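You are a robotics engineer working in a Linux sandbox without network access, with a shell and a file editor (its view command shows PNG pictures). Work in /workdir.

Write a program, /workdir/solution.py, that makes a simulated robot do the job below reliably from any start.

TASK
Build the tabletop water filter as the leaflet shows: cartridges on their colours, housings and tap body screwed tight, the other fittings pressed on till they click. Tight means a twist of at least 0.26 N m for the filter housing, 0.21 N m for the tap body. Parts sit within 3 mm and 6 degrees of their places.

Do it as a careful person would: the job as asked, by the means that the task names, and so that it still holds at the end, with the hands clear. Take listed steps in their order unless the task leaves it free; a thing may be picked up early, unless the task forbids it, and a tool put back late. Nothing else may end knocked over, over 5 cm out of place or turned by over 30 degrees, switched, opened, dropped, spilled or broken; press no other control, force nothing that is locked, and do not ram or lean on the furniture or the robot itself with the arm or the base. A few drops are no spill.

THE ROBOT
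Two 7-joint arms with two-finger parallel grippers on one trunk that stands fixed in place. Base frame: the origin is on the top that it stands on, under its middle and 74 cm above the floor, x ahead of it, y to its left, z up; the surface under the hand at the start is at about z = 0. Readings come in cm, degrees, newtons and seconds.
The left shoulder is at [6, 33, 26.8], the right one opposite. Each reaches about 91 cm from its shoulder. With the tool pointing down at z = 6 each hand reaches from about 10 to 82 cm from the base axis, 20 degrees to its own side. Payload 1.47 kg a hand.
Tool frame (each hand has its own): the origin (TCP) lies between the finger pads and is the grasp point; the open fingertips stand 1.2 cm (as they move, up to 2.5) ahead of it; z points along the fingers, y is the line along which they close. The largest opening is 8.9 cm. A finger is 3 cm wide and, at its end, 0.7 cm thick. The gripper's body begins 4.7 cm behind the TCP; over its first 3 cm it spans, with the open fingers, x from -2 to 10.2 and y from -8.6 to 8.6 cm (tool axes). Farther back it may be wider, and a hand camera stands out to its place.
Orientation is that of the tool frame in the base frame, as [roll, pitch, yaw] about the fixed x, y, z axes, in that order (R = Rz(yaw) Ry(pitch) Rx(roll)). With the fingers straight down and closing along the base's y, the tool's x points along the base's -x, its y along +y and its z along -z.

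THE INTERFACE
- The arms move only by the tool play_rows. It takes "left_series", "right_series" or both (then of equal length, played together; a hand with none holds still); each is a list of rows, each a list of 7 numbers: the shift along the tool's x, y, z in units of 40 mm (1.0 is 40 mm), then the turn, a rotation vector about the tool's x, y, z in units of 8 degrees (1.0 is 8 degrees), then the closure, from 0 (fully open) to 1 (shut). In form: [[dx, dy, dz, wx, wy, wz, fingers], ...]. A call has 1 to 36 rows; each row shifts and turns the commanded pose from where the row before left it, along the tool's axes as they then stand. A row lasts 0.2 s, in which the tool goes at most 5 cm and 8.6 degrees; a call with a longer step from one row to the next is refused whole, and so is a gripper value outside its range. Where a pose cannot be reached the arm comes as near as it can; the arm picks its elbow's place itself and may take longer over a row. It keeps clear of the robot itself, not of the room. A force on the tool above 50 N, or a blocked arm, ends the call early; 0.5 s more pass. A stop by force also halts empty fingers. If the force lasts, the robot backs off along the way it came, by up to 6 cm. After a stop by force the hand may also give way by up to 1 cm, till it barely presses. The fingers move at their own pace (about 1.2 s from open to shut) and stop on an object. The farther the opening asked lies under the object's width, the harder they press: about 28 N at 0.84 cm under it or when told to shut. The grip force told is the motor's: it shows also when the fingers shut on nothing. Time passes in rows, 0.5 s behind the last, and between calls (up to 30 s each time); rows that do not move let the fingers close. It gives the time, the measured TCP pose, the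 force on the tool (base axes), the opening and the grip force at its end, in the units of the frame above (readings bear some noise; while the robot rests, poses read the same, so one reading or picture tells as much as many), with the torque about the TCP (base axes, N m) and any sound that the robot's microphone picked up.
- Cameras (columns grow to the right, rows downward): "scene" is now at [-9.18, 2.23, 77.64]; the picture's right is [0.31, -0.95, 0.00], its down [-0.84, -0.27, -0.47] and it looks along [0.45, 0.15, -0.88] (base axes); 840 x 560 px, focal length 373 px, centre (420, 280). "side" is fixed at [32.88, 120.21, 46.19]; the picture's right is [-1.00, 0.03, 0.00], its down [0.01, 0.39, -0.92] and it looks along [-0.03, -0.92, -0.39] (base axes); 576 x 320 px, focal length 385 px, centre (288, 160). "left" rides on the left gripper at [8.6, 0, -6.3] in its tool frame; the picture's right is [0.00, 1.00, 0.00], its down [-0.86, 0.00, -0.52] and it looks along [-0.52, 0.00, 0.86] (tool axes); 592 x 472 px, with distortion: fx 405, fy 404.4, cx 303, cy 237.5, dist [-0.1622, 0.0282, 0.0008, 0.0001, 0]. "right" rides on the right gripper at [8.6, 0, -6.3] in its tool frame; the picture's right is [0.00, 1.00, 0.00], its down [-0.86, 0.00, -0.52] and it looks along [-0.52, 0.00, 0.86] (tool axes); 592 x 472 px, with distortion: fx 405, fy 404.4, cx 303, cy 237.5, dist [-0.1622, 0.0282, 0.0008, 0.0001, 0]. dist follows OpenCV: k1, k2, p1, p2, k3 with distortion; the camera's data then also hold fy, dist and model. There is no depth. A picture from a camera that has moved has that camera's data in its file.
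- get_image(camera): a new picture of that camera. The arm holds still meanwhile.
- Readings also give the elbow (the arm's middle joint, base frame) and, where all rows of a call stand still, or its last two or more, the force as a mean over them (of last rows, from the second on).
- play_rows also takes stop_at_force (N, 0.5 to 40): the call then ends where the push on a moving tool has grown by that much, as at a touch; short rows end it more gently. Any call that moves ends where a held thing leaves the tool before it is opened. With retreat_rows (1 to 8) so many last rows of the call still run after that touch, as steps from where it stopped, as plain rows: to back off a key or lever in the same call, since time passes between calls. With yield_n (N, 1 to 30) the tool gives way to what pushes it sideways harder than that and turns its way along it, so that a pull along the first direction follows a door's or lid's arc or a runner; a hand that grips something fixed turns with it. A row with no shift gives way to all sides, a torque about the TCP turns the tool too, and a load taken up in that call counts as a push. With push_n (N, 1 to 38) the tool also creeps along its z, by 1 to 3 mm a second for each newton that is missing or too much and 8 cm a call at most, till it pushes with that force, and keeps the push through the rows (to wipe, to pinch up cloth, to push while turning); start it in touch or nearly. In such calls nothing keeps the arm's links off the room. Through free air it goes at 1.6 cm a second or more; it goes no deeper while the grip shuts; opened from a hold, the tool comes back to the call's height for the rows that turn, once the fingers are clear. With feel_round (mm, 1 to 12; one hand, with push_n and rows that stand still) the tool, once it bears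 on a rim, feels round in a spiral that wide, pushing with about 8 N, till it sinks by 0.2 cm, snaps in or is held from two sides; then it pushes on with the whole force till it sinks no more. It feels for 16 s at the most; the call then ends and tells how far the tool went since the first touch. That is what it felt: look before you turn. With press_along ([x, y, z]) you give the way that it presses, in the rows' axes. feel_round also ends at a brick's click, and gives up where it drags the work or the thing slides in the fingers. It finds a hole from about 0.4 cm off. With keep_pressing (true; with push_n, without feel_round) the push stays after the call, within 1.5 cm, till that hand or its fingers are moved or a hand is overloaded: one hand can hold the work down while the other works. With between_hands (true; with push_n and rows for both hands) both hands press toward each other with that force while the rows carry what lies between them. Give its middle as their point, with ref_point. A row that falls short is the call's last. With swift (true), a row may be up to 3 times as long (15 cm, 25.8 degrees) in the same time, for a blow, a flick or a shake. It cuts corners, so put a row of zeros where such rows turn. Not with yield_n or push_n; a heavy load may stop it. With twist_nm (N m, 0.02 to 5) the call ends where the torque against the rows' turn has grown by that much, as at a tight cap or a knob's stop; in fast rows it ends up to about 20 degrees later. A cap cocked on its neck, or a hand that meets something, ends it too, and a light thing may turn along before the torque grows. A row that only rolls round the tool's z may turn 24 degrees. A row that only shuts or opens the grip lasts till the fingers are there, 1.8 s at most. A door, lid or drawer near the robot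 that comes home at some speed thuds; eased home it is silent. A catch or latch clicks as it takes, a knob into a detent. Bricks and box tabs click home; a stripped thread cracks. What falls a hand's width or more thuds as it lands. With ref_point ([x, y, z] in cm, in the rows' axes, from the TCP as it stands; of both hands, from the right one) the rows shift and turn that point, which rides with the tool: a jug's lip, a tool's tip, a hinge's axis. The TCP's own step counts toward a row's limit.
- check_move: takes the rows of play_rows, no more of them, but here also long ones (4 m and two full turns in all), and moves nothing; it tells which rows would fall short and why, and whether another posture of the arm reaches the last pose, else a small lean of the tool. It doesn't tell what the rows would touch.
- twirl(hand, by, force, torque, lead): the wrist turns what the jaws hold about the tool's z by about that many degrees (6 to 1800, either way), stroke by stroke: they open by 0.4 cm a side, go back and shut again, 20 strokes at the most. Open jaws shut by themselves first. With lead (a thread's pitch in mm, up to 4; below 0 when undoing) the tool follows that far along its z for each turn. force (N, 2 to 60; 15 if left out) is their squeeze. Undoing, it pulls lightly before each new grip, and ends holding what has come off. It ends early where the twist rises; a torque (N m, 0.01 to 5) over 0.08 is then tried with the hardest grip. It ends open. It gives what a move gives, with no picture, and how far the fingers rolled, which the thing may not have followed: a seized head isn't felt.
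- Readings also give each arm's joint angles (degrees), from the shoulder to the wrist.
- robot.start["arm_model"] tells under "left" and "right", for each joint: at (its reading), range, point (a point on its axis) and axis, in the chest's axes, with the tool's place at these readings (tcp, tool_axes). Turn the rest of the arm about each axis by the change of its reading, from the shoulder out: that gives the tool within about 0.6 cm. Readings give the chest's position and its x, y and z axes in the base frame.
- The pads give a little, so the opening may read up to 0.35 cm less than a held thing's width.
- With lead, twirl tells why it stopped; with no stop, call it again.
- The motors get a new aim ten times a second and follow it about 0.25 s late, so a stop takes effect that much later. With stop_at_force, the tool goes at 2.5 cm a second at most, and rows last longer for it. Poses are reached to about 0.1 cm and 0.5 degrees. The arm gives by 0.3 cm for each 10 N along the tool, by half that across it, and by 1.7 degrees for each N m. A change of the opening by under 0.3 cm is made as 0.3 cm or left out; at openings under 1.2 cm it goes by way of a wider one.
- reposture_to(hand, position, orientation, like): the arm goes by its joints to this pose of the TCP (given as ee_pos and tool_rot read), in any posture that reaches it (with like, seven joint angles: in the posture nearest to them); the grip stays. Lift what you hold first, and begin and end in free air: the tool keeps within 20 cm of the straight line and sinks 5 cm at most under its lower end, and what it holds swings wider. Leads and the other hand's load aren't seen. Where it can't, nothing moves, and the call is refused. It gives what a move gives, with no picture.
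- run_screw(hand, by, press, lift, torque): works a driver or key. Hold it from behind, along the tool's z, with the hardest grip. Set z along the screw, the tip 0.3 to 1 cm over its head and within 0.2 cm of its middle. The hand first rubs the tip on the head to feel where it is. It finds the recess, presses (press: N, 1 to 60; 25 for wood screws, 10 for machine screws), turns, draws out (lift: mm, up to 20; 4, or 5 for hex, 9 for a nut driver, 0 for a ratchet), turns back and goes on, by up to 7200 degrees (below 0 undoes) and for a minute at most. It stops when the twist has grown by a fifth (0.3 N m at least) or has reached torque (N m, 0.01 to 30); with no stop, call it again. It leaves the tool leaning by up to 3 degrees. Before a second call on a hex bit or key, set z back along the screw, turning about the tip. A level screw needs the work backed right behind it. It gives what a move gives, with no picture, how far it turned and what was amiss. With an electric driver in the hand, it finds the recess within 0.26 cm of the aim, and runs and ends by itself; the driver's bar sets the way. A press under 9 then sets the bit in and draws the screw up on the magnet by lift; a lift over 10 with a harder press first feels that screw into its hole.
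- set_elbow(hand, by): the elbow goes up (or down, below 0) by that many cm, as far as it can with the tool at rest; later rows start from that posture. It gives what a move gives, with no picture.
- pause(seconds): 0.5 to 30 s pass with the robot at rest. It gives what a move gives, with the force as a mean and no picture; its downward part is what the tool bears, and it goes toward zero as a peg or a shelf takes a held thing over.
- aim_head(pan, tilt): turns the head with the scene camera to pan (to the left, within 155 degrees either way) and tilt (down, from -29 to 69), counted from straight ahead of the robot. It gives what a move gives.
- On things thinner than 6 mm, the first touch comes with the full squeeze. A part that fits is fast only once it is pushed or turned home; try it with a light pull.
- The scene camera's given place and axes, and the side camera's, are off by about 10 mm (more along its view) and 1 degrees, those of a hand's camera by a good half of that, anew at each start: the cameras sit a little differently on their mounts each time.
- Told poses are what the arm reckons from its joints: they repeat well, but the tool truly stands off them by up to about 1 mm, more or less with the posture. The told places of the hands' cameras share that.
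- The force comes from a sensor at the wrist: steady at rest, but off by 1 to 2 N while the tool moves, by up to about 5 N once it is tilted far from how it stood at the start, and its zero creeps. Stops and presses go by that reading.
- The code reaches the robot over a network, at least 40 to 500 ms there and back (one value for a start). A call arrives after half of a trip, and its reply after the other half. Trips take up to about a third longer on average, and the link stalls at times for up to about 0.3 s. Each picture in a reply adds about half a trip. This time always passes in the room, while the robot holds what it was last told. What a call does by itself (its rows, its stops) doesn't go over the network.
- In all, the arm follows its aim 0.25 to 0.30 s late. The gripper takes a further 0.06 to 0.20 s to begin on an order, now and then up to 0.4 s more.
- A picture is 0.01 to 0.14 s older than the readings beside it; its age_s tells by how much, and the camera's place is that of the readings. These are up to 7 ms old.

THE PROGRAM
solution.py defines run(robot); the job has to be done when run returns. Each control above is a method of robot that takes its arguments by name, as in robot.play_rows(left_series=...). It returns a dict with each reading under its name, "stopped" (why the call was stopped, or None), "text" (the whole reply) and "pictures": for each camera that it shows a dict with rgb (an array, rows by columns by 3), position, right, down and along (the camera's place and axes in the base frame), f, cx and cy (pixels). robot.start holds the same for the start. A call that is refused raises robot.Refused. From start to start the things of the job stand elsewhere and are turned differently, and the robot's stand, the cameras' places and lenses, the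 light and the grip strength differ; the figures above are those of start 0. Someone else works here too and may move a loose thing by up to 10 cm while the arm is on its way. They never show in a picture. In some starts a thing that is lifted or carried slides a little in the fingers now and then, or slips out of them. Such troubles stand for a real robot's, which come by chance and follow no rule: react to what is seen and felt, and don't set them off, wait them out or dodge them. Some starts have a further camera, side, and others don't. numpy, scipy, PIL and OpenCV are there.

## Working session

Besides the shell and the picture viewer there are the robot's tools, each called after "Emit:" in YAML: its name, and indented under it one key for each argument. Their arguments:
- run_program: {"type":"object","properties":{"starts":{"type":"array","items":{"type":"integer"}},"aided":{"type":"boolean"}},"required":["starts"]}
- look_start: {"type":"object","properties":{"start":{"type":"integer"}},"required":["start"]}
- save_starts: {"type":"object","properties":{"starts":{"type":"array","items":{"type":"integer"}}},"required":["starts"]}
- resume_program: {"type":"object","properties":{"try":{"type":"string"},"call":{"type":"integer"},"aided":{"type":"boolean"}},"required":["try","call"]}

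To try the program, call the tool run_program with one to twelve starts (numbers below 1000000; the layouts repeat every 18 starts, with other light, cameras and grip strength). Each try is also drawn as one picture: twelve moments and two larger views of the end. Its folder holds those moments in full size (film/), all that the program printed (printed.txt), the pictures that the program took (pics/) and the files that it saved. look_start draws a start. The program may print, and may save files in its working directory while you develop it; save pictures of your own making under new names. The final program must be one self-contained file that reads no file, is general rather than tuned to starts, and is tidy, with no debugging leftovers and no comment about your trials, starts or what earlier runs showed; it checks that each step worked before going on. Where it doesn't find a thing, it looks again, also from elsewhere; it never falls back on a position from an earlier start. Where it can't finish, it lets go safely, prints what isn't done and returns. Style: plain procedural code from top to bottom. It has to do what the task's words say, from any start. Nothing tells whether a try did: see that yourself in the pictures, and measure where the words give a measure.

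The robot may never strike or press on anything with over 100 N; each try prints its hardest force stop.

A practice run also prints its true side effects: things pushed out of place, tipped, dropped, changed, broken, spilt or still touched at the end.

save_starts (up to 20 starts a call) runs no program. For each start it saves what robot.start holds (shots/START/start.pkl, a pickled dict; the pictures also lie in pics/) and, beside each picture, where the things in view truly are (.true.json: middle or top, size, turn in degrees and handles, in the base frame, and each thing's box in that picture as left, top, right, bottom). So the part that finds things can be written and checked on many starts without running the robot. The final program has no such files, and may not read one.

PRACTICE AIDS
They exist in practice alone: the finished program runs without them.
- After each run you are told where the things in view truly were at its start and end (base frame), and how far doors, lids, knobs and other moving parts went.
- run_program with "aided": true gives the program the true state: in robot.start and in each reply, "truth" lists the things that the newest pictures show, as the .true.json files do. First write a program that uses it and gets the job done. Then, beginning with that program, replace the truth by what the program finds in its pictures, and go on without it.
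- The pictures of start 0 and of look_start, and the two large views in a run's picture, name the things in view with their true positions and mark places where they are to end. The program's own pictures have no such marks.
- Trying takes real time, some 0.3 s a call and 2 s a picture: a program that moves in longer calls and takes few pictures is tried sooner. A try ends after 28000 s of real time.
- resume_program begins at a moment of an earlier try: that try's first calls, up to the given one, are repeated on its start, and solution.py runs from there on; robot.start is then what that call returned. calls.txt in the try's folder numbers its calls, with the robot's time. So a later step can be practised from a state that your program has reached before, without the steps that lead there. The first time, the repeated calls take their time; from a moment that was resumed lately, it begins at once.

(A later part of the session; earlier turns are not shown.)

```bash
cd /workdir; cat src/70_plan.py
```

```text
# ---------------------------------------------------------------- planning a move
# A way is a dict: hand, width of the hold, gap a side on the way in, grasp (the tool's pose in the thing's frame),
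# goal (the thing's pose where it is let go) and final (whether that is its place in the filter).

ALL_ROUND = range(0, 360, 10)
CARTRIDGE = [((0,), (0, 0), 3.8, (6.4, 7.4), (5.5, 7.0, 4.0))]
ELBOW = [((90, 270), (0, 0), 1.8, (1.0, 1.8), (1.5, 2.0)), ((0, 180), (0, -0.5), 2.8, (1.0,), (1.9, 2.3))]
HOLDS = {  # yaws of the tool, middle and width of the hold, heights of the fingertips from above and from the side
    "ring": [((0, 180), (0, 2.4), 0.8, (0.1,), ())],
    "yellow cartridge": CARTRIDGE, "black cartridge": CARTRIDGE, "green cartridge": CARTRIDGE,
    "housing": [((0,), (0, 0), 5.6, (7.0, 8.0), (6.0, 7.5, 4.5))],
    "drip well": [((0, 180), (0, 0), 5.6, (0.7,), ()), ((90, 270), (0, 0), 6.6, (0.7,), ())],
    "tap washer": [((0,), (0, 0), 3.8, (0.1,), ())],
    "mineral cartridge": [((0,), (0, 0), 3.2, (5.2, 6.2), (4.5, 6.0, 3.0))],
    "drip grid": [(range(0, 360, 15), (2.1, 0), 1.3, (1.5,), ())],
    "tap body": [((0,), (0, 0), 2.8, (2.9, 3.5), (2.5, 3.3))],
    "flow knob": [((0,), (0, 0), 2.8, (0.6, 1.1), (1.0,))],
    "gauge": [((0,), (0, 0), 4.0, (1.7, 2.2), (2.5,))],
    "orange elbow": ELBOW, "red elbow": ELBOW,
    "spout": [((0, 180), (0.7, 0), 1.2, (6.0,), ())],
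}
SCREWED = {"housing": 0.26, "tap body": 0.21}  # the least twist, in N m
DROPPED = {"ring": 1.7, "tap washer": 0.65}  # how far above its place the fingertips have to stay
ENTRY = {"ring": 0, "yellow cartridge": 2.35, "black cartridge": 2.35, "green cartridge": 2.35, "housing": 0.9,
         "drip well": 0.5, "tap washer": 1.0, "drip grid": 1.45, "tap body": 0.95, "mineral cartridge": 1.3, "flow knob": 1.3,
         "gauge": 1.3, "orange elbow": 1.3, "red elbow": 1.3, "spout": 1.3}  # how far above its seat a thing may meet it
FROM_ABOVE, FROM_ASIDE = (0, 15, -15, 30, -30), (45, -45, 60, -60, 70, -70, 35, -35)
EMPTY = dict.fromkeys(("tight", "near", "roomy"), np.zeros(MAP_SHAPE, np.float32))


def grasps(kind, tilts):
    """The ways to hold a thing with the tool tilted off its axis."""
    found = []
    for yaws, centre, width, tips, sides in HOLDS[kind]:
        for tilt in tilts:
            sin, cos = abs(np.sin(np.radians(tilt))), abs(np.cos(np.radians(tilt)))
            if abs(tilt) <= 30:
                places = [(rank + abs(tilt) / 4, 0.75 * (tilt != 0), tip + 1.5 * sin) for rank, tip in enumerate(tips)]
            else:
                dips = (0.6, 0.45) if kind.endswith("elbow") else (min(width / 2 - 0.35, 2.0), 0.8)
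                places = [(rank + 3 * shallow, dip - 1.5 * cos, height)
                          for rank, height in enumerate(sides) for shallow, dip in enumerate(dips)]
            for cost, past, height in places:
                pose = pointing_down((np.sign(tilt) * past, 0, height), 0, tilt) @ shift(0, 0, -fingertip(width))
                found += [{"cost": cost, "width": width, "tips": height, "grasp": placed(*centre, 0, yaw) @ pose} for yaw in yaws]
    return found


def end_grasps(kind):
    """The ways to hold a short thing that lies on its side between its two ends."""
    length = SHAPES[kind]["points"][:, 2].max()
    across = shift(0, 0, length / 2) @ turn((1, 0, 0), 90)
    return [{"cost": 2 * abs(aside) - 3 * dip, "width": length,
             "grasp": turn(UP, spin) @ across @ turn(UP, flip) @ shift(aside, 0, dip - fingertip(length))}
            for spin, flip, dip, aside in product(spins(kind)[:1] if kind in ROUND else ALL_ROUND, (0, 180), (0.55, 0.2), (0, 0.5, -0.5, 1, -1))
            if length < 7]


def touches(hand, width, height, yaws):
    """The ways to set a hand's fingertips, that far apart, at a height on a thing's axis."""
    return [{"cost": abs(tilt) / 4, "hand": hand, "width": width,
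             "grasp": pointing_down((0, 0, height), yaw, tilt) @ shift(1.5 * np.sign(tilt), 0, -fingertip(width))}
            for tilt in FROM_ABOVE for yaw in yaws]


def spins(kind):
    return ALL_ROUND if kind in ROUND else (0,)


def crowding(pose, width, gap, room, own):
    """A cost for how close the gripper comes to things as it opens by gap a side; None where it would touch one."""
    if lean(pose) > 76 or abs(pose[2, 1]) > 0.55:
        return None
    fingers, rest = (carry(pose, np.vstack(pair)) for pair in zip(gripper_points(width), gripper_points(width + 2 * gap)))
    if headroom(room["tight"], fingers) < 0.07 or min(headroom(room["near"], rest), headroom(own, rest)) < 0.3:
        return None
    return 2.0 * sum((headroom(room["near"], fingers) < 0, headroom(room["roomy"], fingers) < 0,
                      headroom(room["roomy"], rest) < 1))


def own_map(kind, pose):
    heights = np.zeros(MAP_SHAPE, np.float32)
    stamp(heights, SHAPES[kind], pose)
    return widened(heights, 0.5)


def parked_robot(hand):
    """Balls round the mast and the other arm at its park."""
    return np.vstack([MAST, standing_balls(OTHER[hand], S[OTHER[hand]]["parked"])])


def reaches(hand, pose, width, room):
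    """Whether the arm can hold the tool at the pose, clear of the robot and the room."""
    return is_clear(hand, posture(hand, pose), hand_points(width), parked_robot(hand), room)


def strain(hand, pose):
    """A cost for the wrist being very far from the shoulder or very near, for leaning, and for a wound-up roll."""
    *_, lean_x, lean_y, yaw = polar(hand, pose)
    reach = np.linalg.norm((pose[:3, 3] - 24 * pose[:3, 2] - S[hand]["points"][1])[:2])
    return (max(reach - 62, 0) / 3 + max(27 - reach, 0) / 1.5 + reach / 40
            + (yaw / 110) ** 2 + max(lean_y, 0) / 25 + abs(lean_x) / 30)


def ways_to_take(kind, pose, holds, room, banned):
    """The ways in which a hand can take a thing with one of the holds, spun where it is round; the best first."""
    if time.process_time() > S["deadline"]:
        return
    own, ways, tried = own_map(kind, pose), [], list(banned)
    for hold in holds:
        for spin in spins(kind):
            grasp = turn(UP, spin) @ hold["grasp"]
            at = pose @ grasp
            for rank, gap in enumerate((0.8, 0.5, 0.3)):
                cost = crowding(at, hold["width"], gap, room, own)
                if cost is not None:
                    cost += hold["cost"] + 2 * rank + 8 * abs(at[2, 1]) + lean(at) ** 2 / 1200
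                    ways += [{**hold, "hand": hand, "gap": gap, "spin": spin, "grasp": grasp, "cost": cost + strain(hand, at)}
                             for hand in ([hold["hand"]] if "hand" in hold else HANDS)]
                    break
    for way in sorted(ways, key=lambda way: way["cost"]):
        at = pose @ way["grasp"]
        if any(hand == way["hand"] and np.linalg.norm(at[:3, 3] - other[:3, 3]) < 1.2
               and np.linalg.norm(turn_vector(inverse(at) @ other)) < 22 for hand, other in tried):
            continue
        if all(reaches(way["hand"], raised(at, up), way["width"] + 2 * way["gap"], room) for up in (0, 5)):
            tried.append((way["hand"], at))
            yield way


def release_pose(kind, goal, way):
    """Where a thing is let go: above the goal if the fingertips need that to stay clear."""
    tips = carry(goal @ way["grasp"], gripper_points(way["width"])[0])[:, 2].min()
    floor = lowest(kind, goal) + (DROPPED.get(kind, 0.12) if way["final"] else 0.12)
    return raised(goal, max(floor - tips, 0))


def ways_to_put(kind, goal, way, yaws, room):
    """The way, with each of the goal's yaws in which its hand can leave the thing there; the best first."""
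    own, options = own_map(kind, goal), []
    stroke = 30 if way["final"] and kind in SCREWED else 0
    for yaw in yaws:
        pose = placed(*goal[:3, 3], yaw) @ shift(*-goal[:3, 3]) @ goal
        release = release_pose(kind, pose, way)
        costs = [crowding(release @ turn(UP, part) @ way["grasp"], way["width"], 0.3, room, own)
                 for part in range(-stroke, stroke + 1, 10)]
        if None not in costs:
            options.append((np.mean(costs) + strain(way["hand"], release @ way["grasp"]), yaw, pose, release))
    for cost, _, pose, release in sorted(options, key=lambda option: option[:2]):
        if all(reaches(way["hand"], release @ turn(UP, part) @ way["grasp"], way["width"], room) for part in {-stroke, stroke}):
            yield {**way, "goal": pose, "cost": way["cost"] + cost}


def endings(kind, goal, room):
    """The holds, each with its hand, with which a thing can be put in its place."""
    holds = []
    for hold in grasps(kind, (0,) if kind in SCREWED else FROM_ABOVE):
        for hand in HANDS:
            ways = islice(ways_to_put(kind, goal, {**hold, "hand": hand, "final": True}, spins(kind), room), 4)
            holds += islice((way for way in ways if brings(kind, park_pose(hand), S[hand]["parked"], way, room)), 1)
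    return holds


def free_spots(radius, hands, near, room):
    """Places with that much room on the bare table or in a tray, which the hands reach well; the best first."""
    heights = room["exact"][::2, ::2]
    on_table, in_tray = (cv2.distanceTransform(level.astype(np.uint8), cv2.DIST_L2, 5)[::3, ::3] / 2
                         for level in (S["bare"] & (heights < 0.1), S["table"] & (np.abs(heights - 0.5) < 0.05)))
    free, spots = on_table + in_tray, GROUND[::3, ::3] + (in_tray > 0)[..., None] * 0.5 * UP
    cost = (np.linalg.norm(spots - near, axis=2) / 15 + np.maximum(radius + 6 - free, 0)
            + np.maximum(np.abs(spots[..., 0] - 32) - 14, 0) / 2)
    for hand in HANDS:
        distance = np.linalg.norm((spots - S[hand]["points"][1])[..., :2], axis=2)
        cost += (1 if hand in hands else 0.2) * (np.maximum(distance - 56, 0) ** 2 / 25 + np.maximum(28 - distance, 0) / 2)
    cost[free < radius + 1.5] = np.inf
    while cost.min() < 30:
        spot = spots[np.unravel_index(cost.argmin(), cost.shape)]
        above = [(hand, pointing_down(spot + 10 * UP, bearing(spot - S[hand]["points"][1]))) for hand in set(hands)]
        good = all(reaches(hand, pose, 4, room) for hand, pose in above)
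        cost[np.linalg.norm(spots - spot, axis=2) < (8 if good else 4)] = np.inf
        if good:
            yield spot


def ways_aside(kind, rest, way, taker, near, room):
    """The way, with goals at free spots where the thing rests in the given pose for the taker's hand."""
    radius = np.linalg.norm(carry(rest, SHAPES[kind]["points"])[:, :2], axis=1).max()
    for spot in islice(free_spots(radius, (way["hand"], taker), near, room), 5):
        yield from islice(ways_to_put(kind, shift(*spot) @ rest, {**way, "final": False}, range(0, 360, 40), room), 4)


def hover_pose(kind, pose, way):
    """The tool's pose for a close look at a thing before it is gripped: with the fingertips clear above it."""
    top = carry(pose, SHAPES[kind]["points"])[:, 2].max()
    tips = carry(pose @ way["grasp"], gripper_points(way["width"])[0])[:, 2].min()
    return raised(pose @ way["grasp"], max(top + 1.5 - tips, 3.5))


def hover_height(kind, way):
    """How far above its goal a thing is held for a look at both."""
    return 2.5 if not way["final"] else 11 if kind == "housing" else ENTRY[kind] + 2.2


def brings(kind, start, angles, way, room):
    """Whether the arm finds a way from the start, with the thing in its hand, to the hover over the goal."""
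    load = hand_points(way["width"], carry(inverse(way["grasp"]), SHAPES[kind]["points"][::3]))
    end = raised(release_pose(kind, way["goal"], way) @ way["grasp"], hover_height(kind, way))
    return route(way["hand"], start, angles, end, load, room, parked_robot(way["hand"])) is not None


def has_route(kind, pose, way, room):
    """Whether the arm finds a way from its park to the thing, and with the thing to the goal."""
    hand, at, points = way["hand"], pose @ way["grasp"], hand_points(way["width"] + 2 * way["gap"])
    there = route(hand, park_pose(hand), S[hand]["parked"], hover_pose(kind, pose, way), points, room, parked_robot(hand))
    return there and brings(kind, at, solve(hand, there[-1], at, 12), way, room)


def standing_grasps(kind, tilts):
    """The holds with which a thing can be stood on the table."""
    return [{**hold, "cost": hold["cost"] + lean(hold["grasp"]) ** 2 / 1200} for hold in grasps(kind, tilts)
            if crowding(shift(20, 0, 0.1) @ hold["grasp"], hold["width"], 0.3, EMPTY, EMPTY["near"]) is not None]


def next_move(kind, pose, ends, room, banned, depth):
    """A move after which depth more take the thing to its place with one of the endings; or None."""
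    if depth == 0:
        ways = ({**way, "goal": way["goal"] @ turn(UP, -way["spin"])}
                for way in islice(ways_to_take(kind, pose, ends if upright(pose) else [], room, banned), 8))
        return next((way for way in ways if has_route(kind, pose, way, room)), None)
    here = middle(SHAPES[kind], pose)
    choices = [(STANDING, standing_grasps(kind, FROM_ABOVE if upright(pose) else FROM_ASIDE))]
    if depth > 1 and not upright(pose):
        level = (shift(-here[0], -here[1], -lowest(kind, pose)) @ pose if kind in ROUND
                 else max(LOOKS[kind][3], key=lambda rest: rest[2, :3] @ pose[2, :3]))
        choices.insert(0, (level, grasps(kind, FROM_ASIDE + (90, -90, 110, -110, 135, -135)) + end_grasps(kind)))
    for rest, holds in choices if kind != "spout" else []:
        for way in islice(ways_to_take(kind, pose, holds, room, banned), 8):
            taker = min(ends, key=lambda end: end["cost"] - 2 * (end["hand"] == way["hand"]))["hand"]
            moves = ways_aside(kind, rest, way, taker, (here + ends[0]["goal"][:3, 3]) / 2 * (1, 1, 0), room)
            for move in islice((move for move in moves if next_move(kind, move["goal"], ends, room, [], depth - 1)), 2):
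                if has_route(kind, pose, move, room):
                    return move
    return None


def plan(thing, goal, banned):
    """The next move of a thing: to its place if a hand can do that, or else to a free spot to be gripped anew."""
    kind, room = thing["kind"], map_room(others_than(thing))
    ends = {}
    for depth, around in product(range(3), PARKS):
        choose_park(around)
        S["deadline"] = time.process_time() + 10 + 15 * depth
        if around not in ends:
            ends[around] = endings(kind, goal, room)
        way = ends[around] and next_move(kind, thing["pose"], ends[around], room, banned, depth)
        if way:
            return way
    raise Trouble("no hand finds a way to move it")
```

```bash
cd /workdir; cat src/80_handle.py src/90_job.py
```

```text
# ---------------------------------------------------------------- taking a thing

def set_grip(hand, width):
    S[hand]["grip"] = width
    command("play_rows", **{hand + "_series": rows_through(np.eye(4), [np.eye(4)], width)})


def rise(hand, height):
    go(hand, line(tool(hand), raised(tool(hand), height)))


def lower(hand, aim, newtons, slow=1.0):
    """Goes over the aim and down to it, slowly on the last stretch, till a touch; returns how far it stays above it."""
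    height = max(tool(hand)[2, 3] - aim[2, 3], 0)
    over, near = raised(aim, height), raised(aim, min(slow, height))
    play(hand, line(tool(hand), over) + line(over, near, 0.5) + line(near, aim, 0.2), stop_at_force=newtons)
    return tool(hand)[2, 3] - aim[2, 3]


def holds_it(way):
    return max(way["width"] - (0.75 if way["width"] < 1 else 0.45), 0.1) < opening(way["hand"]) < way["width"] + 0.35


def take(thing, way):
    """Looks at a thing from just above it, and grips it."""
    hand, kind, grasp, others = way["hand"], thing["kind"], way["grasp"], others_than(thing)
    park(OTHER[hand])
    S[hand]["grip"] = way["width"] + 2 * way["gap"]
    travel(hand, hover_pose(kind, thing["pose"], way))
    if abs(opening(hand) - S[hand]["grip"]) > 0.35:
        set_grip(hand, S[hand]["grip"])
    view = look(hand)
    quality, pose = best_variant(kind, thing["pose"], [view], others, (20, 10, 5, 3), 0.3, 4)
    pose = settle(kind, at_rest(kind, pose), [view], others, (3, 2), 0.03, 0.3)[0]
    note("see", kind, quality, inverse(thing["pose"]) @ pose, view=view, pose=pose)
    if quality < FAIR - 0.05 * S["searches"]:
        raise Lost("the %s is not where it was" % kind)
    change, thing["pose"] = inverse(thing["pose"]) @ pose, pose
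    S["room"] = map_room(others)
    blocked = all(crowding(raised(pose @ grasp, ease), way["width"], way["gap"] - ease, S["room"], own_map(kind, pose)) is None
                  for ease in (0, 0.15))
    if blocked or np.linalg.norm(change[:3, 3]) > 2 or np.linalg.norm(turn_vector(change)) > 15:
        raise Moved("the %s lies differently" % kind)
    beyond = 0.25 if kind == "ring" else 0
    short = lower(hand, raised(pose @ grasp, -beyond), 6, 0.6) - beyond
    note("down", kind, short, inverse(pose @ grasp) @ tool(hand), S["reading"]["stopped"])
    if short > (0.15 if kind in DROPPED else 0.4):
        raise Trouble("the fingers met something beside the %s" % kind)
    held = inverse(grasp) @ inverse(pose) @ raised(pose, -short)
    set_grip(hand, 0)
    note("grip", kind, opening(hand), S["reading"][hand + "_gripper_force"])
    if not holds_it(way):
        raise Trouble("the fingers did not get the %s" % kind)
    hold(hand, kind, held)


def hold(hand, kind, held):
    """Keeps the pose of a thing in the tool's frame."""
    S[hand]["held"], S[hand]["load"] = held, carry(held, SHAPES[kind]["points"][::3])


def find_in_hand(view, kind, way):
    """Finds how the thing sits in the fingers; returns whether it has slid."""
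    hand, form, sights = way["hand"], SHAPES[kind], [(view, open_part(view))]
    pads, pose = tool(hand) @ shift(0, 0, fingertip(way["width"]) - 1), tool(hand) @ S[hand]["held"]
    firm, loose = [0.12, 0.05, 0.05, 0.4, 0.6, 2], [0.3, 0.05, 0.3, 0.7, 4, 3]
    if kind == "ring":
        firm, loose = [0.25, 0.25, 0.08, 3, 3, 3], [0.3, 0.25, 0.3, 4, 4, 3]
    best, quality, _ = refine(sights, form, pose, pads, firm, (12, 7, 4, 2, 2))
    downs = [-UP, pads[:3, 2]][:1 + (lean(pads) > 20)]
    slid = [refine(sights, form, shift(*down * far) @ pads @ turn((0, 1, 0), angle) @ inverse(pads) @ pose, pads, loose, (12, 5))
            for down in downs for far in (0, 0.5, 1, 1.5) for angle in (0, -8, 8, -16, 16)]
    other, other_quality, _ = refine(sights, form, max(slid, key=lambda fit: fit[1])[0], pads, loose, (4, 2, 2))
    note("held", kind, quality, inverse(pads) @ best @ inverse(pose) @ pads, "|", other_quality, inverse(pads) @ other @ inverse(pose) @ pads, view=view, pose=other if other_quality > 1.15 * quality + 0.02 else best)
    if other_quality > 1.15 * quality + 0.02:
        best = other
    hold(hand, kind, inverse(tool(hand)) @ best)
    change = inverse(pose) @ best
    return np.linalg.norm(change[:3, 3]) > 0.5 or np.linalg.norm(turn_vector(change)) > 5


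def find_base(view, way):
    """Fits the base anew, and moves the way's goal and all that is mounted with it."""
    base, form = S["base"]["pose"], SHAPES["base"]
    sights = [(view, open_part(view, hiders(view, "base", base, S["things"])))]
    pose, quality, _ = refine(sights, form, base, shift(*way["goal"][:3, 3]), [0.3, 0.3, 0.1, 0.05, 0.05, 1], (10, 5, 3, 2))
    if quality < 0.4:
        wide = refine(sights, form, base, shift(*way["goal"][:3, 3]), [2, 2, 0.1, 0.05, 0.05, 6], (50, 30, 16, 8, 4, 2))
        pose, quality = wide[:2] if wide[1] > 1.3 * quality else (pose, quality)
    goal = pose @ inverse(base) @ way["goal"]
    note("base", "base", quality, inverse(way["goal"]) @ goal, view=view if quality < 0.45 else None, pose=pose)
    way["goal"] = goal
    for thing in S["things"]:
        if thing is S["base"] or thing.get("mounted"):
            thing["pose"] = pose @ inverse(base) @ thing["pose"]


# ---------------------------------------------------------------- putting it down

PRESSED = ("mineral cartridge", "flow knob", "gauge", "orange elbow", "red elbow", "spout")


def aim_of(kind, way):
    """The tool's pose for letting the thing go."""
    way["grasp"] = inverse(S[way["hand"]]["held"])
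    return release_pose(kind, way["goal"], way) @ way["grasp"]


def bring(thing, way, height):
    """Carries the thing to that height over its goal, and there sees where exactly both are."""
    hand, kind = way["hand"], thing["kind"]
    for _ in range(3):
        travel(hand, raised(aim_of(kind, way), height))
        if not sight(thing, way):
            return
        if crowding(aim_of(kind, way), way["width"], 0.2, S["room"], EMPTY["near"]) is None:
            raise Trouble("the %s has slid in the fingers" % kind)


def sight(thing, way):
    """Takes a picture of the held thing over its goal; returns whether it has slid."""
    hand = way["hand"]
    if opening(hand) < way["width"] / 8:
        raise Lost("the %s has slipped out" % thing["kind"])
    view = look(hand)
    slid = find_in_hand(view, thing["kind"], way)
    thing["pose"] = tool(hand) @ S[hand]["held"]
    if way["final"]:
        find_base(view, way)
    return slid


def let_go(thing, way):
    hand = way["hand"]
    thing["pose"] = at_rest(thing["kind"], tool(hand) @ S[hand]["held"])
    S[hand]["load"] = None
    set_grip(hand, max(opening(hand), way["width"]) + 0.6)
    rise(hand, 7)


def set_down(thing, way):
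    """Leaves the thing at a free spot."""
    bring(thing, way, 2.5)
    short = lower(way["hand"], raised(aim_of(thing["kind"], way), -0.4), 4) - 0.4
    note("set", thing["kind"], short)
    if short > 0.5:
        raise Trouble("the spot for the %s is not free" % thing["kind"])
    let_go(thing, way)


def clicked():
    return "snap" in S["heard"] or "click" in S["heard"]


def push(hand, forces):
    """Pushes straight down with one force after the other, giving way sideways, till a click; then lets up."""
    start, rest, sent = tool(hand), force(hand), np.zeros(3)
    for newtons in forces:
        if clicked():
            break
        load = force(hand) - rest
        step = np.r_[0.012 * load[:2], 0.03 * (load[2] - newtons)]
        play(hand, [shift(*step) @ tool(hand)] * 2)
        sent += step
        note("push", newtons, force(hand) - rest, (tool(hand) - start)[:3, 3], S["heard"])
    play(hand, [shift(*((tool(hand) - start)[:3, 3] - sent)) @ tool(hand)])


def insert(thing, way):
    """Brings the thing onto its seat, as far as it goes with a light push; where it catches, tries round about."""
    hand, kind = way["hand"], thing["kind"]
    entry, beyond = ENTRY[kind], 0 if kind in DROPPED else 0.3
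    limit = entry + 0.35 if kind in SCREWED else np.clip(entry - 0.5, 0.3, 0.75)
    bring(thing, way, hover_height(kind, way))
    if kind == "housing" and (lower(hand, raised(aim_of(kind, way), entry + 2), 5, 0) > 0.5 or sight(thing, way)):
        raise Trouble("the housing does not go over its cartridge")
    aim = aim_of(kind, way)
    for offset in [0 * UP] + [0.18 * heading(around) for around in (0, 180, 60, 240, 120, 300)]:
        short = lower(hand, shift(*(offset - beyond * UP)) @ aim, 4, entry + beyond + 0.3) - beyond
        note("touch", kind, short, tool(hand)[:2, 3] - aim[:2, 3], force(hand), S["heard"])
        if short > entry + 0.6:
            break
        if short > limit and kind != "ring":
            push(hand, (7, 11))
            short = lower(hand, raised(tool(hand), aim[2, 3] - beyond - tool(hand)[2, 3]), 4, 3) - beyond
            note("felt", kind, short, tool(hand)[:2, 3] - aim[:2, 3], S["heard"])
        if short < limit or clicked():
            return
        rise(hand, entry + 0.4 - short)
    raise Trouble("the %s does not go onto its seat" % kind)


def about(point, degrees):
    """The pose that turns about the upright through a point."""
    return placed(*point, degrees) @ shift(*-point)


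def free_turn(hand, pose, width, sense):
    """How far the upright tool can turn from the pose, to the left (1) or to the right (-1), up to 280 degrees."""
    angles, others = joints(hand), rest_of_robot(hand)
    angles[6] += roll_sense(hand) * turn_vector(inverse(tool(hand)) @ pose)[2]
    for angle in range(10, 281, 10):
        angles[6] -= roll_sense(hand) * sense * 10
        if (abs(angles[6]) > ROLL_LIMIT - 8 or not is_clear(hand, angles, hand_points(width), others, S["room"])
                or crowding(pose @ turn(UP, -sense * angle), width, 0.3, S["room"], EMPTY["near"]) is None):
            return angle - 10
    return 280


def roll_rows(degrees, pace, width):
    """Rows that roll the tool about its own axis."""
    count = int(abs(degrees) / pace) + 1
    return rows_through(np.eye(4), [turn(UP, degrees * (k + 1) / count) for k in range(count)], width)


def screw(thing, way):
    """Screws the thing on, stroke by stroke, till it is tight."""
    hand, kind, width, axis = way["hand"], thing["kind"], way["width"], way["goal"][:3, 3]
    height, turned, series = axis[2] + way["tips"] + fingertip(width) + 0.1, 0, hand + "_series"
    guard = {"push_n": 5, "twist_nm": 1.3 * SCREWED[kind]}
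    while turned < 2200:
        start = tool(hand)
        span = max(free_turn(hand, pointing_down((*axis[:2], height), bearing(start[:3, 0])), width, -1), 20)
        if turned and turned + span < 750:
            stopped = command("play_rows", **{series: roll_rows(span, 23.9, 0)}, **guard)["stopped"]
        else:
            stopped = play(hand, [about(axis, -angle) @ start for angle in np.linspace(0, span, int(span / 8.4) + 2)[1:]], **guard)
        turned += (bearing(start[:3, 0]) - bearing(tool(hand)[:3, 0]) + 20) % 360 - 20
        note("stroke", kind, span, turned, (tool(hand) - start)[:3, 3], force(hand), S["reading"][hand + "_torque"], said())
        if stopped:
            return
        set_grip(hand, width + 0.7)
        upright_tool = pointing_down((*axis[:2], height), bearing(tool(hand)[:3, 0]))
        rows = rows_through(tool(hand), line(tool(hand), upright_tool), width + 0.7)
        rows += roll_rows(-free_turn(hand, upright_tool, width, 1), 23.9, width + 0.7) + roll_rows(0, 1, width + 0.7)
        S[hand]["grip"] = 0
        command("play_rows", **{series: rows + roll_rows(0, 1, 0)})
    raise Trouble("the %s does not come tight" % kind)


def bear_on(thing, way, width, height, forces):
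    """Presses on a thing in its place with the empty fingertips, that far apart and that high above its foot."""
    hand, kind, S["deadline"] = way["hand"], thing["kind"], np.inf
    holds = touches(hand, width and width + 0.55, height, spins(kind)[:1] if kind in ROUND else ALL_ROUND)
    for touch in islice(ways_to_take(kind, way["goal"], holds, S["room"], []), 1):
        aim, S[hand]["grip"] = way["goal"] @ touch["grasp"], width
        travel(hand, raised(aim, 2.5))
        set_grip(hand, width)
        short = lower(hand, raised(aim, -0.3), 4, 1.8) - 0.3
        note("bear", kind, short, lean(aim))
        if forces:
            push(hand, forces)
        rise(hand, 7)


def in_place(thing, way):
    """Whether a picture shows the thing in its place; keeps where it is seen."""
    kind, view = thing["kind"], look(way["hand"])
    thing["pose"] = way["goal"]
    find_base(view, way)
    sights = [(view, open_part(view, hiders(view, kind, way["goal"], others_than(thing))))]
    fits = [refine(sights, SHAPES[kind], raised(way["goal"], up), way["goal"], [0.1, 0.1, 0.3, 2, 2, 8], (10, 6, 4, 2, 2))
            for up in (0, 0.6)]
    thing["pose"], quality, _ = fits[1] if fits[1][1] > 1.1 * fits[0][1] else fits[0]
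    off = inverse(way["goal"]) @ thing["pose"]
    note("after", kind, quality, off, fits[1][1], "true", true_rel(_TN.get(kind, kind), way["goal"]), view=view, pose=thing["pose"])
    return np.linalg.norm(off[:3, 3]) < 0.38 or kind != "ring"


def fit(thing, way):
    """Puts the held thing in its place, and makes sure that it is there."""
    hand, kind, S["heard"] = way["hand"], thing["kind"], ""
    insert(thing, way)
    if kind in PRESSED:
        push(hand, (11, 16, 20, 24, 27))
    if kind in SCREWED:
        screw(thing, way)
    let_go(thing, way)
    if kind in PRESSED and not clicked():
        bear_on(thing, way, 0, SHAPES[kind]["points"][:, 2].max(), (15, 24, 30, 36))
    seated = in_place(thing, way)
    if kind == "ring" and not seated:
        bear_on(thing, way, 4.95, 0.45, ())
        seated = in_place(thing, way)
    if not seated or kind in PRESSED and not clicked():
        raise Trouble("the %s does not sit right" % kind)
    thing.update(pose=way["goal"], mounted=True)

# ---------------------------------------------------------------- the job

def on_deck(at, height=0.0):
    return shift(*at, TOP - 0.05 + height)


STEPS = ([("ring", on_deck(at)) for at in SOCKETS.values()]
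         + [(colour + " cartridge", on_deck(at)) for colour, at in SOCKETS.items()]
         + [("housing", on_deck(at, 0.45)) for at in SOCKETS.values()]
         + [("tap washer", on_deck(STUD)), ("drip well", on_deck(WELL_FRAME)), ("mineral cartridge", on_deck(STUBS["pink"])),
            ("drip grid", on_deck(WELL_FRAME, 0.35)), ("tap body", on_deck(STUD, 0.6)),
            ("flow knob", on_deck(STUBS["blue"])), ("orange elbow", on_deck(STUBS["orange"])),
            ("red elbow", on_deck(STUBS["red"])), ("gauge", on_deck(STUBS["grey"])), ("spout", on_deck(STUD, 5.6))])


def choose(kind, goal, banned):
    """A loose thing of the kind, and the way for its next move."""
    if not any(thing["kind"] == kind and not thing.get("mounted") for thing in S["things"]):
        seek(kind)
    loose = [thing for thing in S["things"] if thing["kind"] == kind and not thing.get("mounted")]
    trouble = Trouble("it was not found")
    for thing in sorted(loose, key=lambda thing: not upright(thing["pose"])):
        try:
            return thing, plan(thing, goal, banned)
        except Trouble as error:
            trouble = error
    raise trouble


def free_hand(thing, way):
    """Leaves the hand empty and clear, with what it held standing at a free spot."""
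    hand, kind = way["hand"], thing["kind"]
    if S[hand]["load"] is None:
        if opening(hand) < way["width"] + 0.4:
            set_grip(hand, way["width"] + 2 * way["gap"])
        return rise(hand, np.clip(lacking_height(tool(hand), tool_points(hand), map_room(S["things"]), 0), 0, 12))
    rise(hand, 11 if kind == "housing" else 4)
    way["grasp"], rest = inverse(S[hand]["held"]), way["goal"]
    rest = shift(*-middle(SHAPES[kind], rest)[:2], -lowest(kind, rest)) @ rest
    for aside in islice(ways_aside(kind, rest, way, hand, tool(hand)[:3, 3] * (1, 1, 0), S["room"]), 20):
        if free_way(hand, aim_of(kind, aside)):
            return set_down(thing, aside)
    raise Trouble("there is no free spot for it")


def move(thing, way, banned):
    """Makes one move of a thing. If that fails, the hand is freed and the hold is not tried again."""
    grip = way["hand"], thing["pose"] @ way["grasp"]
    try:
        take(thing, way)
        if way["final"]:
            fit(thing, way)
        else:
            set_down(thing, way)
    except Trouble as trouble:
        note("TROUBLE", trouble, said())
        banned.append(grip)
        free_hand(thing, way)


def mount(kind, place):
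    """Puts a thing of the kind in its place on the base, by way of free spots where it has to be gripped anew."""
    banned, S["searches"] = [], 0
    for _ in range(12):
        thing, way = choose(kind, S["base"]["pose"] @ place, banned)
        hand, S["room"] = way["hand"], map_room(S["things"])
        note("PLAN", kind, hand, way["final"], lean(thing["pose"] @ way["grasp"]), lean(way["goal"] @ way["grasp"]), way["width"], way["gap"], thing["pose"][:3, 3])
        try:
            move(thing, way, banned)
        except Moved as trouble:
            note("MOVED", trouble)
            continue
        except Lost as trouble:
            note("LOST", trouble, said())
            last = thing["pose"] if S[hand]["load"] is None else tool(hand) @ S[hand]["held"]
            S["things"], S[hand]["load"] = others_than(thing), None
            seek(kind, hand, middle(SHAPES[kind], last))
        if thing.get("mounted"):
            return
    raise Trouble("it did not go on in many tries")


def run(robot):
    S.clear()
    S.update(robot=robot, reading=robot.start, views=[], fine={}, heard="")
    learn_arms(robot.start)
    steps = list(STEPS)
    try:
        survey()
        while steps:
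            mount(*steps[0])
            steps.pop(0)
    except Trouble as trouble:
        print("Stopped (%s). Not done: %s." % (trouble, ", ".join(kind for kind, _ in steps)))
    S["room"] = map_room(S["things"])
    for hand in HANDS:
        park(hand)
```

```bash
cd /workdir; cat dev.py x/full.py build.py cl.sh dv.py lg.py mkw.py t10.py t22.py; ls runs runs/009_start16 runs/009_start16/o | head -120
```

```text
# ---- development recorder
import pickle as _pk, time as _tm, os as _os, traceback as _tb
_ST=int(_os.getcwd().split('start')[-1].split('_')[0]) if 'start' in _os.getcwd() else -1
class _Rec:
    def __init__(s, robot):
        s._r=robot; s.start=robot.start; s.Refused=robot.Refused; s.n=0; s.f=open('log.pkl','wb'); _pk.dump(('start',{},robot.start,0),s.f); s.t=_tm.process_time(); s.truth=None
    def __getattr__(s, name):
        def f(**kw):
            cpu=_tm.process_time()-s.t
            try: r=getattr(s._r,name)(**kw)
            except s.Refused as e:
                _pk.dump((name,kw,str(e),cpu),s.f); s.f.flush(); s.n+=1; s.t=_tm.process_time(); raise
            r['wall']=_tm.time(); _pk.dump((name,kw,r,cpu),s.f); s.f.flush(); s.n+=1; s.t=_tm.process_time()
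            if name=='get_image': s.truth=r.get('truth')
            return r
        return f
def _fmt(a):
    if isinstance(a,np.ndarray) and a.shape==(4,4): a=np.r_[a[:3,3],turn_vector(a)]
    if isinstance(a,(np.ndarray,list,tuple)): return '['+' '.join(_fmt(x) for x in a)+']'
    if isinstance(a,(float,np.floating)): return ('%.2f'%a).replace('-0.00','0').replace('0.00','0') if abs(a)<10 else '%.1f'%a
    return str(a)
def note(*a,view=None,pose=None):
    n=getattr(S['robot'],'n',0)
    open('notes.txt','a').write('%d %.0f '%(n,S['reading']['t'])+' '.join(_fmt(x) for x in a)+'\n')
    if view is not None:
        q=project(view,before(view,pose),outline(view,SHAPES[a[1]],before(view,pose),400)[0]); im=view['image'][...,::-1].copy()
        for p in q: cv2.circle(im,tuple(np.round(p*8).astype(int)),3,(0,255,0),-1,cv2.LINE_AA,3)
        _os.makedirs('o',exist_ok=True); cv2.imwrite('o/%04d_%s.jpg'%(n,a[0]),cv2.rotate(im,cv2.ROTATE_180),[1,88])
def save_state():
    _pk.dump({k:v for k,v in S.items() if k not in('robot','views','room','reading')},open('state%04d.pkl'%S['robot'].n,'wb'))
def said():
    t=S['reading']['text']; return ' / '.join(l for l in t.split('\n') if not l.startswith(('left_','right_','chest','head','t:')))[:400]
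def true_rel(name,goal):
    T=[t for t in S['robot'].truth or [] if t['name']==name]
    if not T: return None
    t=min(T,key=lambda t:np.linalg.norm(np.array(t['centre'][:2])-goal[:2,3])); return np.r_[np.array(t['centre'][:2])-goal[:2,3],t['foot_top_z'][0]-TOP,t['tilt'],t['yaw']]
_TN={'housing':'filter housing','ring':'sealing ring','gauge':'pressure gauge'}
def _start(robot):
    robot=_Rec(robot); S.clear(); S.update(robot=robot,reading=robot.start,views=[],fine={},heard='',searches=0)
    return robot
def _steps(which):
    for k in which:
        kind,loc=STEPS[k]; S['step']=k; save_state()
        try: mount(kind,loc)
        except Exception as e:
            note('ERROR',kind,repr(e),_tb.format_exc()[-400:] if not isinstance(e,Trouble) else '',said()); print('ERR',kind,repr(e)[:60])
            if any(S[h]['load'] is not None for h in HANDS): return
    S['room']=map_room(S['things'])
    for h in HANDS: park(h)
def run(robot):
    t0=_tm.time(); robot=_start(robot); learn_arms(robot.start)
    survey(); note('things',[t['kind'][:5] for t in S['things']])
    _steps(WHICH.get(_ST,range(len(STEPS))))
    print(round(S['reading']['t']),round(_tm.time()-t0),round(_tm.process_time()))
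WHICH={15:[0,3,6,9,13,18],16:[1,2,10,11,12,14,17],17:[0,9,13,15,18]}
import sys,glob
src=''.join(open(f).read().rstrip('\n')+'\n\n' for f in sorted(glob.glob('/workdir/src/*.py'))).rstrip('\n')+'\n'
open('/workdir/core.py','w').write(src)
if len(sys.argv)>1: src+=open('/workdir/dev.py').read()+'\n'+open(sys.argv[1]).read()
if len(sys.argv)>1 or '--final' in sys.argv or True: open('/workdir/solution.py','w').write(src)
cl () 
{ 
    sed -E 's/ \| (left|right) joints allow[^/]*//; s/the force on the tool changed by as much as was asked.*/FORCE/; s/ (left|right) joints allow[^/]*//' $1 | cut -c1-${2:-200}
}
# dev helpers on top of core
from core import *
import core,lg,pickle,time
from mont import mont
np.set_printoptions(precision=2,suppress=True,linewidth=170)
def setup(L):
    S.clear(); S.update(reading=L[0][2],views=[],fine={}); learn_arms(L[0][2]); V=[]
    for h,p,r,t in lg.pics(L):
        if h in HANDS: S['reading']=r; v=make_view(h,p); v['truth']=t; V.append(v)
    S['views']=V; return V
def overlay(view,things,size=480,margin=25,gamma=.8,crop=True,text=None):
    Q=[project(view,before(view,p),outline(view,f,before(view,p),500)[0]) for f,p in things]; Q=np.vstack(Q+[np.zeros((0,2))])
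    if crop and len(Q): lo=np.maximum(Q.min(0)-margin,0).astype(int); hi=np.minimum(Q.max(0)+margin,(WIDTH,HEIGHT)).astype(int)
    else: lo,hi=np.array([0,0]),np.array([WIDTH,HEIGHT])
    zoom=size/max(hi-lo)
    im=cv2.resize((255*(view['image'][lo[1]:hi[1],lo[0]:hi[0],::-1]/255.)**gamma).astype(np.uint8),None,fx=zoom,fy=zoom,interpolation=cv2.INTER_CUBIC)
    for q in Q: cv2.circle(im,tuple(np.round(((q-lo+.5)*zoom-.5)*8).astype(int)),5,(0,255,0),-1,cv2.LINE_AA,3)
    im=cv2.rotate(im,cv2.ROTATE_180)
    if text: cv2.putText(im,text,(3,14),0,.5,(0,255,255),1,cv2.LINE_AA)
    return im
def tbase(L):
    t=[t for t in L[0][2]['truth'] if t['name']=='filter base'][0]; return placed(*t['centre'][:2],0,t['yaw'])
def six(p): return np.r_[p[:3,3],turn_vector(p)]
def setup6(st):
    L=lg.load(6,st); V=setup(L); b,c=pickle.load(open('/workdir/c6.pkl','rb'))[st]
    for h in HANDS: S[h].update(c[h])
    S['things']=[{'kind':'base','pose':b}]; return L,V,b
def mapimg(H,scale=12):
    im=cv2.applyColorMap(np.clip(np.sqrt(np.maximum(H,0)/scale)*255,0,255).astype(np.uint8),cv2.COLORMAP_TURBO)
    return np.ascontiguousarray(im[160:560,200:860][::-1,::-1])
import glob
def state(run,st,k=0):
    """restores S from the k-th saved state; returns the log and all views"""
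    L=lg.load(run,st); V=setup(L); S.update(pickle.load(open(sorted(glob.glob('/workdir/runs/%03d_start%d/state*.pkl'%(run,st)))[k],'rb')))
    n=[i for i,r in enumerate(L) if r[0]=='get_image' and r[1]['camera'] in HANDS]
    for v,i in zip(V,n): v['n']=i
    return L,V
import pickle,glob,numpy as np
def load(run,st=None):
    d=glob.glob(f'/workdir/runs/{run:03d}_start{"*" if st is None else st}')[0]
    f=open(d+'/log.pkl','rb'); out=[]
    while True:
        try: out.append(pickle.load(f))
        except Exception: break
    return out
def pics(L):
    """[(hand, picture, readings before, truth)]"""
    out=[]; rd=L[0][2]
    for n,kw,r,cpu in L[1:]:
        if isinstance(r,str): continue
        if n=='get_image': out.append((kw['camera'],r['pictures'][kw['camera']],rd,r.get('truth')))
        elif 'left_ee_pos' in r: rd=r
    return out
# replays the survey on logged views -> w/wST.pkl ; compares with the truth
from dv import *
import sys,os
os.makedirs('w',exist_ok=True)
NM={'filter housing':'housing','sealing ring':'ring','pressure gauge':'gauge','filter base':'base'}
for a in sys.argv[1:]:
    run,st=map(int,a.split(':')); L=lg.load(run,st); V=setup(L)[:16]; S['views']=[]; Q=list(V) if run!=6 else V[:11]+[None]+V[11:14]+[None]; t=time.process_time()
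    def lk(hand):
        v=Q.pop(0)
        if v is None: return
        assert v['hand']==hand; S['views']=S['views']+[v]; return v
    core.look=lk; core.travel=lambda *a:None; core.park=lambda *a:None; core.note=lambda *a,**k:None
    S['reading']=L[0][2]
    survey(); o=''
    for T in L[0][2].get('truth',[]):
        k=NM.get(T['name'],T['name']); c=[np.linalg.norm(middle(SHAPES[k],x['pose'])[:2]-T['centre'][:2]) for x in S['things'] if x['kind']==k]
        if not c or min(c)>.5: o+=' %s:%s'%(k,'%.1f'%min(c) if c else 'NONE')
    miss=[k for k,n in COUNTS.items() if sum(x['kind']==k for x in S['things'])<n]
    print(a,'missing',miss,o,'%.0fs'%(time.process_time()-t),flush=True)
    pickle.dump({k:v for k,v in S.items() if k not in('views','room','robot')},open('w/w%d.pkl'%st,'wb'))
from dv import *
import sys
core.note=lambda *a,**k:None
def world(st):
    S.clear(); S.update(pickle.load(open('/workdir/w/w%d.pkl'%st,'rb')))
    if st==0 and not any(t['kind']=='black cartridge' for t in S['things']): S['things'].append({'kind':'black cartridge','pose':placed(35.4,73.8,0)})
    choose_park(115); S['deadline']=1e9
    return None,None,S['base']['pose']
def job(b,line):
    t0=time.process_time()
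    for kind,loc in STEPS:
        c=[t for t in S['things'] if t['kind']==kind and not t.get('done')]; t=c[0]; line+=' |'+kind[:3]; t1=time.process_time()
        for k in range(4):
            try: w=plan(t,b@loc,[])
            except Trouble as e: line+=' FAIL(%s)'%str(e)[8:14]; break
            T1,T2=t['pose']@w['grasp'],w['goal']@w['grasp']
            line+=' '+w['hand'][0]+('%.0f/%.0f'%(lean(T1),lean(T2)) if lean(T1)>2 or lean(T2)>2 else '')+('@%.0f'%bearing((inverse(b)@T2)[:3,0]) if w['final'] and kind.split()[-1] in('body','knob') else '')+('!' if w['gap']<.4 else '')
            t['pose']=w['goal']
            if w['final']: break
        else: line+=' LOOP'
        t['done']=True; t['pose']=b@loc
        if time.process_time()-t1>5: line+='[%.0fs]'%(time.process_time()-t1)
    print(line,'%.0fs'%(time.process_time()-t0),flush=True)
if __name__=='__main__':
  for st in map(int,sys.argv[1:]):
    L,V,b=world(st); job(b,'%d'%st)
def why(hand,pose,width,room):
    angles=posture(hand,pose)
    if angles is None: return 'noIK %s'%polar(hand,pose).round()
    g,balls=self_gap(hand,angles,hand_points(width)[::3],parked_robot(hand))
    return '%s m%.0f gap%.1f head%.1f'%(angles.round(),joint_margin(hand,angles),g,headroom(room['widest'],balls[12:,:3]-balls[12:,3:]*UP))
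# whole job on the kinematic stand-in
from t10 import *
import fake
class F(fake.Fake):
    def play_rows(s,**kw):
        r=super().play_rows(**kw); r['stopped']=None; r['heard']=''; r['text']=''
        for h in HANDS:
            if h+'_series' in kw:
                if kw[h+'_series'][-1][6]>.999: r[h+'_opening']=W[0]
                if 'stop_at_force' in kw: s.t+=.3
                if 'twist_nm' in kw:
                    s.tw+=sum(x[5] for x in kw[h+'_series'])*8
                    if s.tw>1050: s.tw=0; r['stopped']='twist'
                elif len(kw[h+'_series'])==2 and -kw[h+'_series'][0][2]*4<-.4 and 'stop_at_force' not in kw and W[1]: r['heard']='snap'
        return r
    def reposture_to(s,hand,position,orientation,like):
        s.r=dict(s.r); s.calls+=1; s.t+=1+np.abs(np.array(like)-s.r[hand+'_joint angles']).max()/50; s.sw+=1
        s.r[hand+'_ee_pos']=position; s.r[hand+'_tool_rot']=orientation; s.r[hand+'_joint angles']=like; s.r['stopped']=None; s.r['t']=s.t; return s.r
W=[0,0]
import faulthandler; faulthandler.dump_traceback_later(500,exit=True)
t0=core.take
def take2(thing,way): W[:]=way['width'],thing['kind'] in PRESSED; return t0(thing,way)
core.take=take2; core.look=lambda h:None; core.best_variant=lambda k,p,*a:(.8,p); core.settle=lambda k,p,*a:(p,.8,0); core.find_in_hand=lambda *a:False; core.find_base=lambda *a:None; core.in_place=lambda *a:True; core.said=lambda:''
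core.note=lambda *a,**k: a[0] in('TROUBLE','LOST','MOVED','bear') and print('  ',*a)
for st in map(int,sys.argv[1:]):
    world(st); L=lg.load(8 if st>11 else 6,st); R=F(core,L[0][2]); R.tw=R.sw=0; R.r['stopped']=None; S.update(robot=R,reading=R.r,fine={},heard=''); S['room']=map_room(S['things'])
    for h in HANDS: park(h)
    o=''
    for kind,loc in STEPS:
        t=R.t; mount(kind,loc); o+=' %s%.0f'%(kind[:3],R.t-t)
    print(st,o,'total %.0f calls %d swings %d'%(R.t,R.calls,R.sw))
runs:
002_start0
003_start0
004_start0
005_start16
005_start2
005_start6
005_start9
006_start0
006_start1
006_start10
006_start11
006_start2
006_start3
006_start4
006_start5
006_start6
006_start7
006_start8
006_start9
007_start1
007_start18
007_start4
007_start8
007_start9
008_start12
008_start13
008_start14
009_start15
009_start16
009_start17

runs/009_start16:
calls.txt
film
film.png
log.pkl
notes.txt
o
pics
printed.txt
solution.py
state0042.pkl
state0055.pkl
state0074.pkl
state0101.pkl
state0603.pkl
state0617.pkl
state0630.pkl

runs/009_start16/o:
0045_see.jpg
0051_held.jpg
0064_see.jpg
0068_held.jpg
0070_held.jpg
0077_see.jpg
0081_held.jpg
0106_see.jpg
0110_held.jpg
0115_see.jpg
0121_held.jpg
0166_held.jpg
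0171_see.jpg
0175_held.jpg
0222_held.jpg
0227_see.jpg
0231_held.jpg
0276_held.jpg
0281_see.jpg
0285_held.jpg
0330_held.jpg
0335_see.jpg
0339_held.jpg
0384_held.jpg
0396_see.jpg
0400_base.jpg
0400_held.jpg
0445_held.jpg
0450_see.jpg
0454_base.jpg
0454_held.jpg
0499_held.jpg
0504_see.jpg
0508_base.jpg
0508_held.jpg
0553_held.jpg
0565_see.jpg
0578_see.jpg
0582_held.jpg
0594_see.jpg
0600_held.jpg
0607_see.jpg
0613_held.jpg
0619_see.jpg
0623_held.jpg
0638_see.jpg
0645_see.jpg
0649_held.jpg
```

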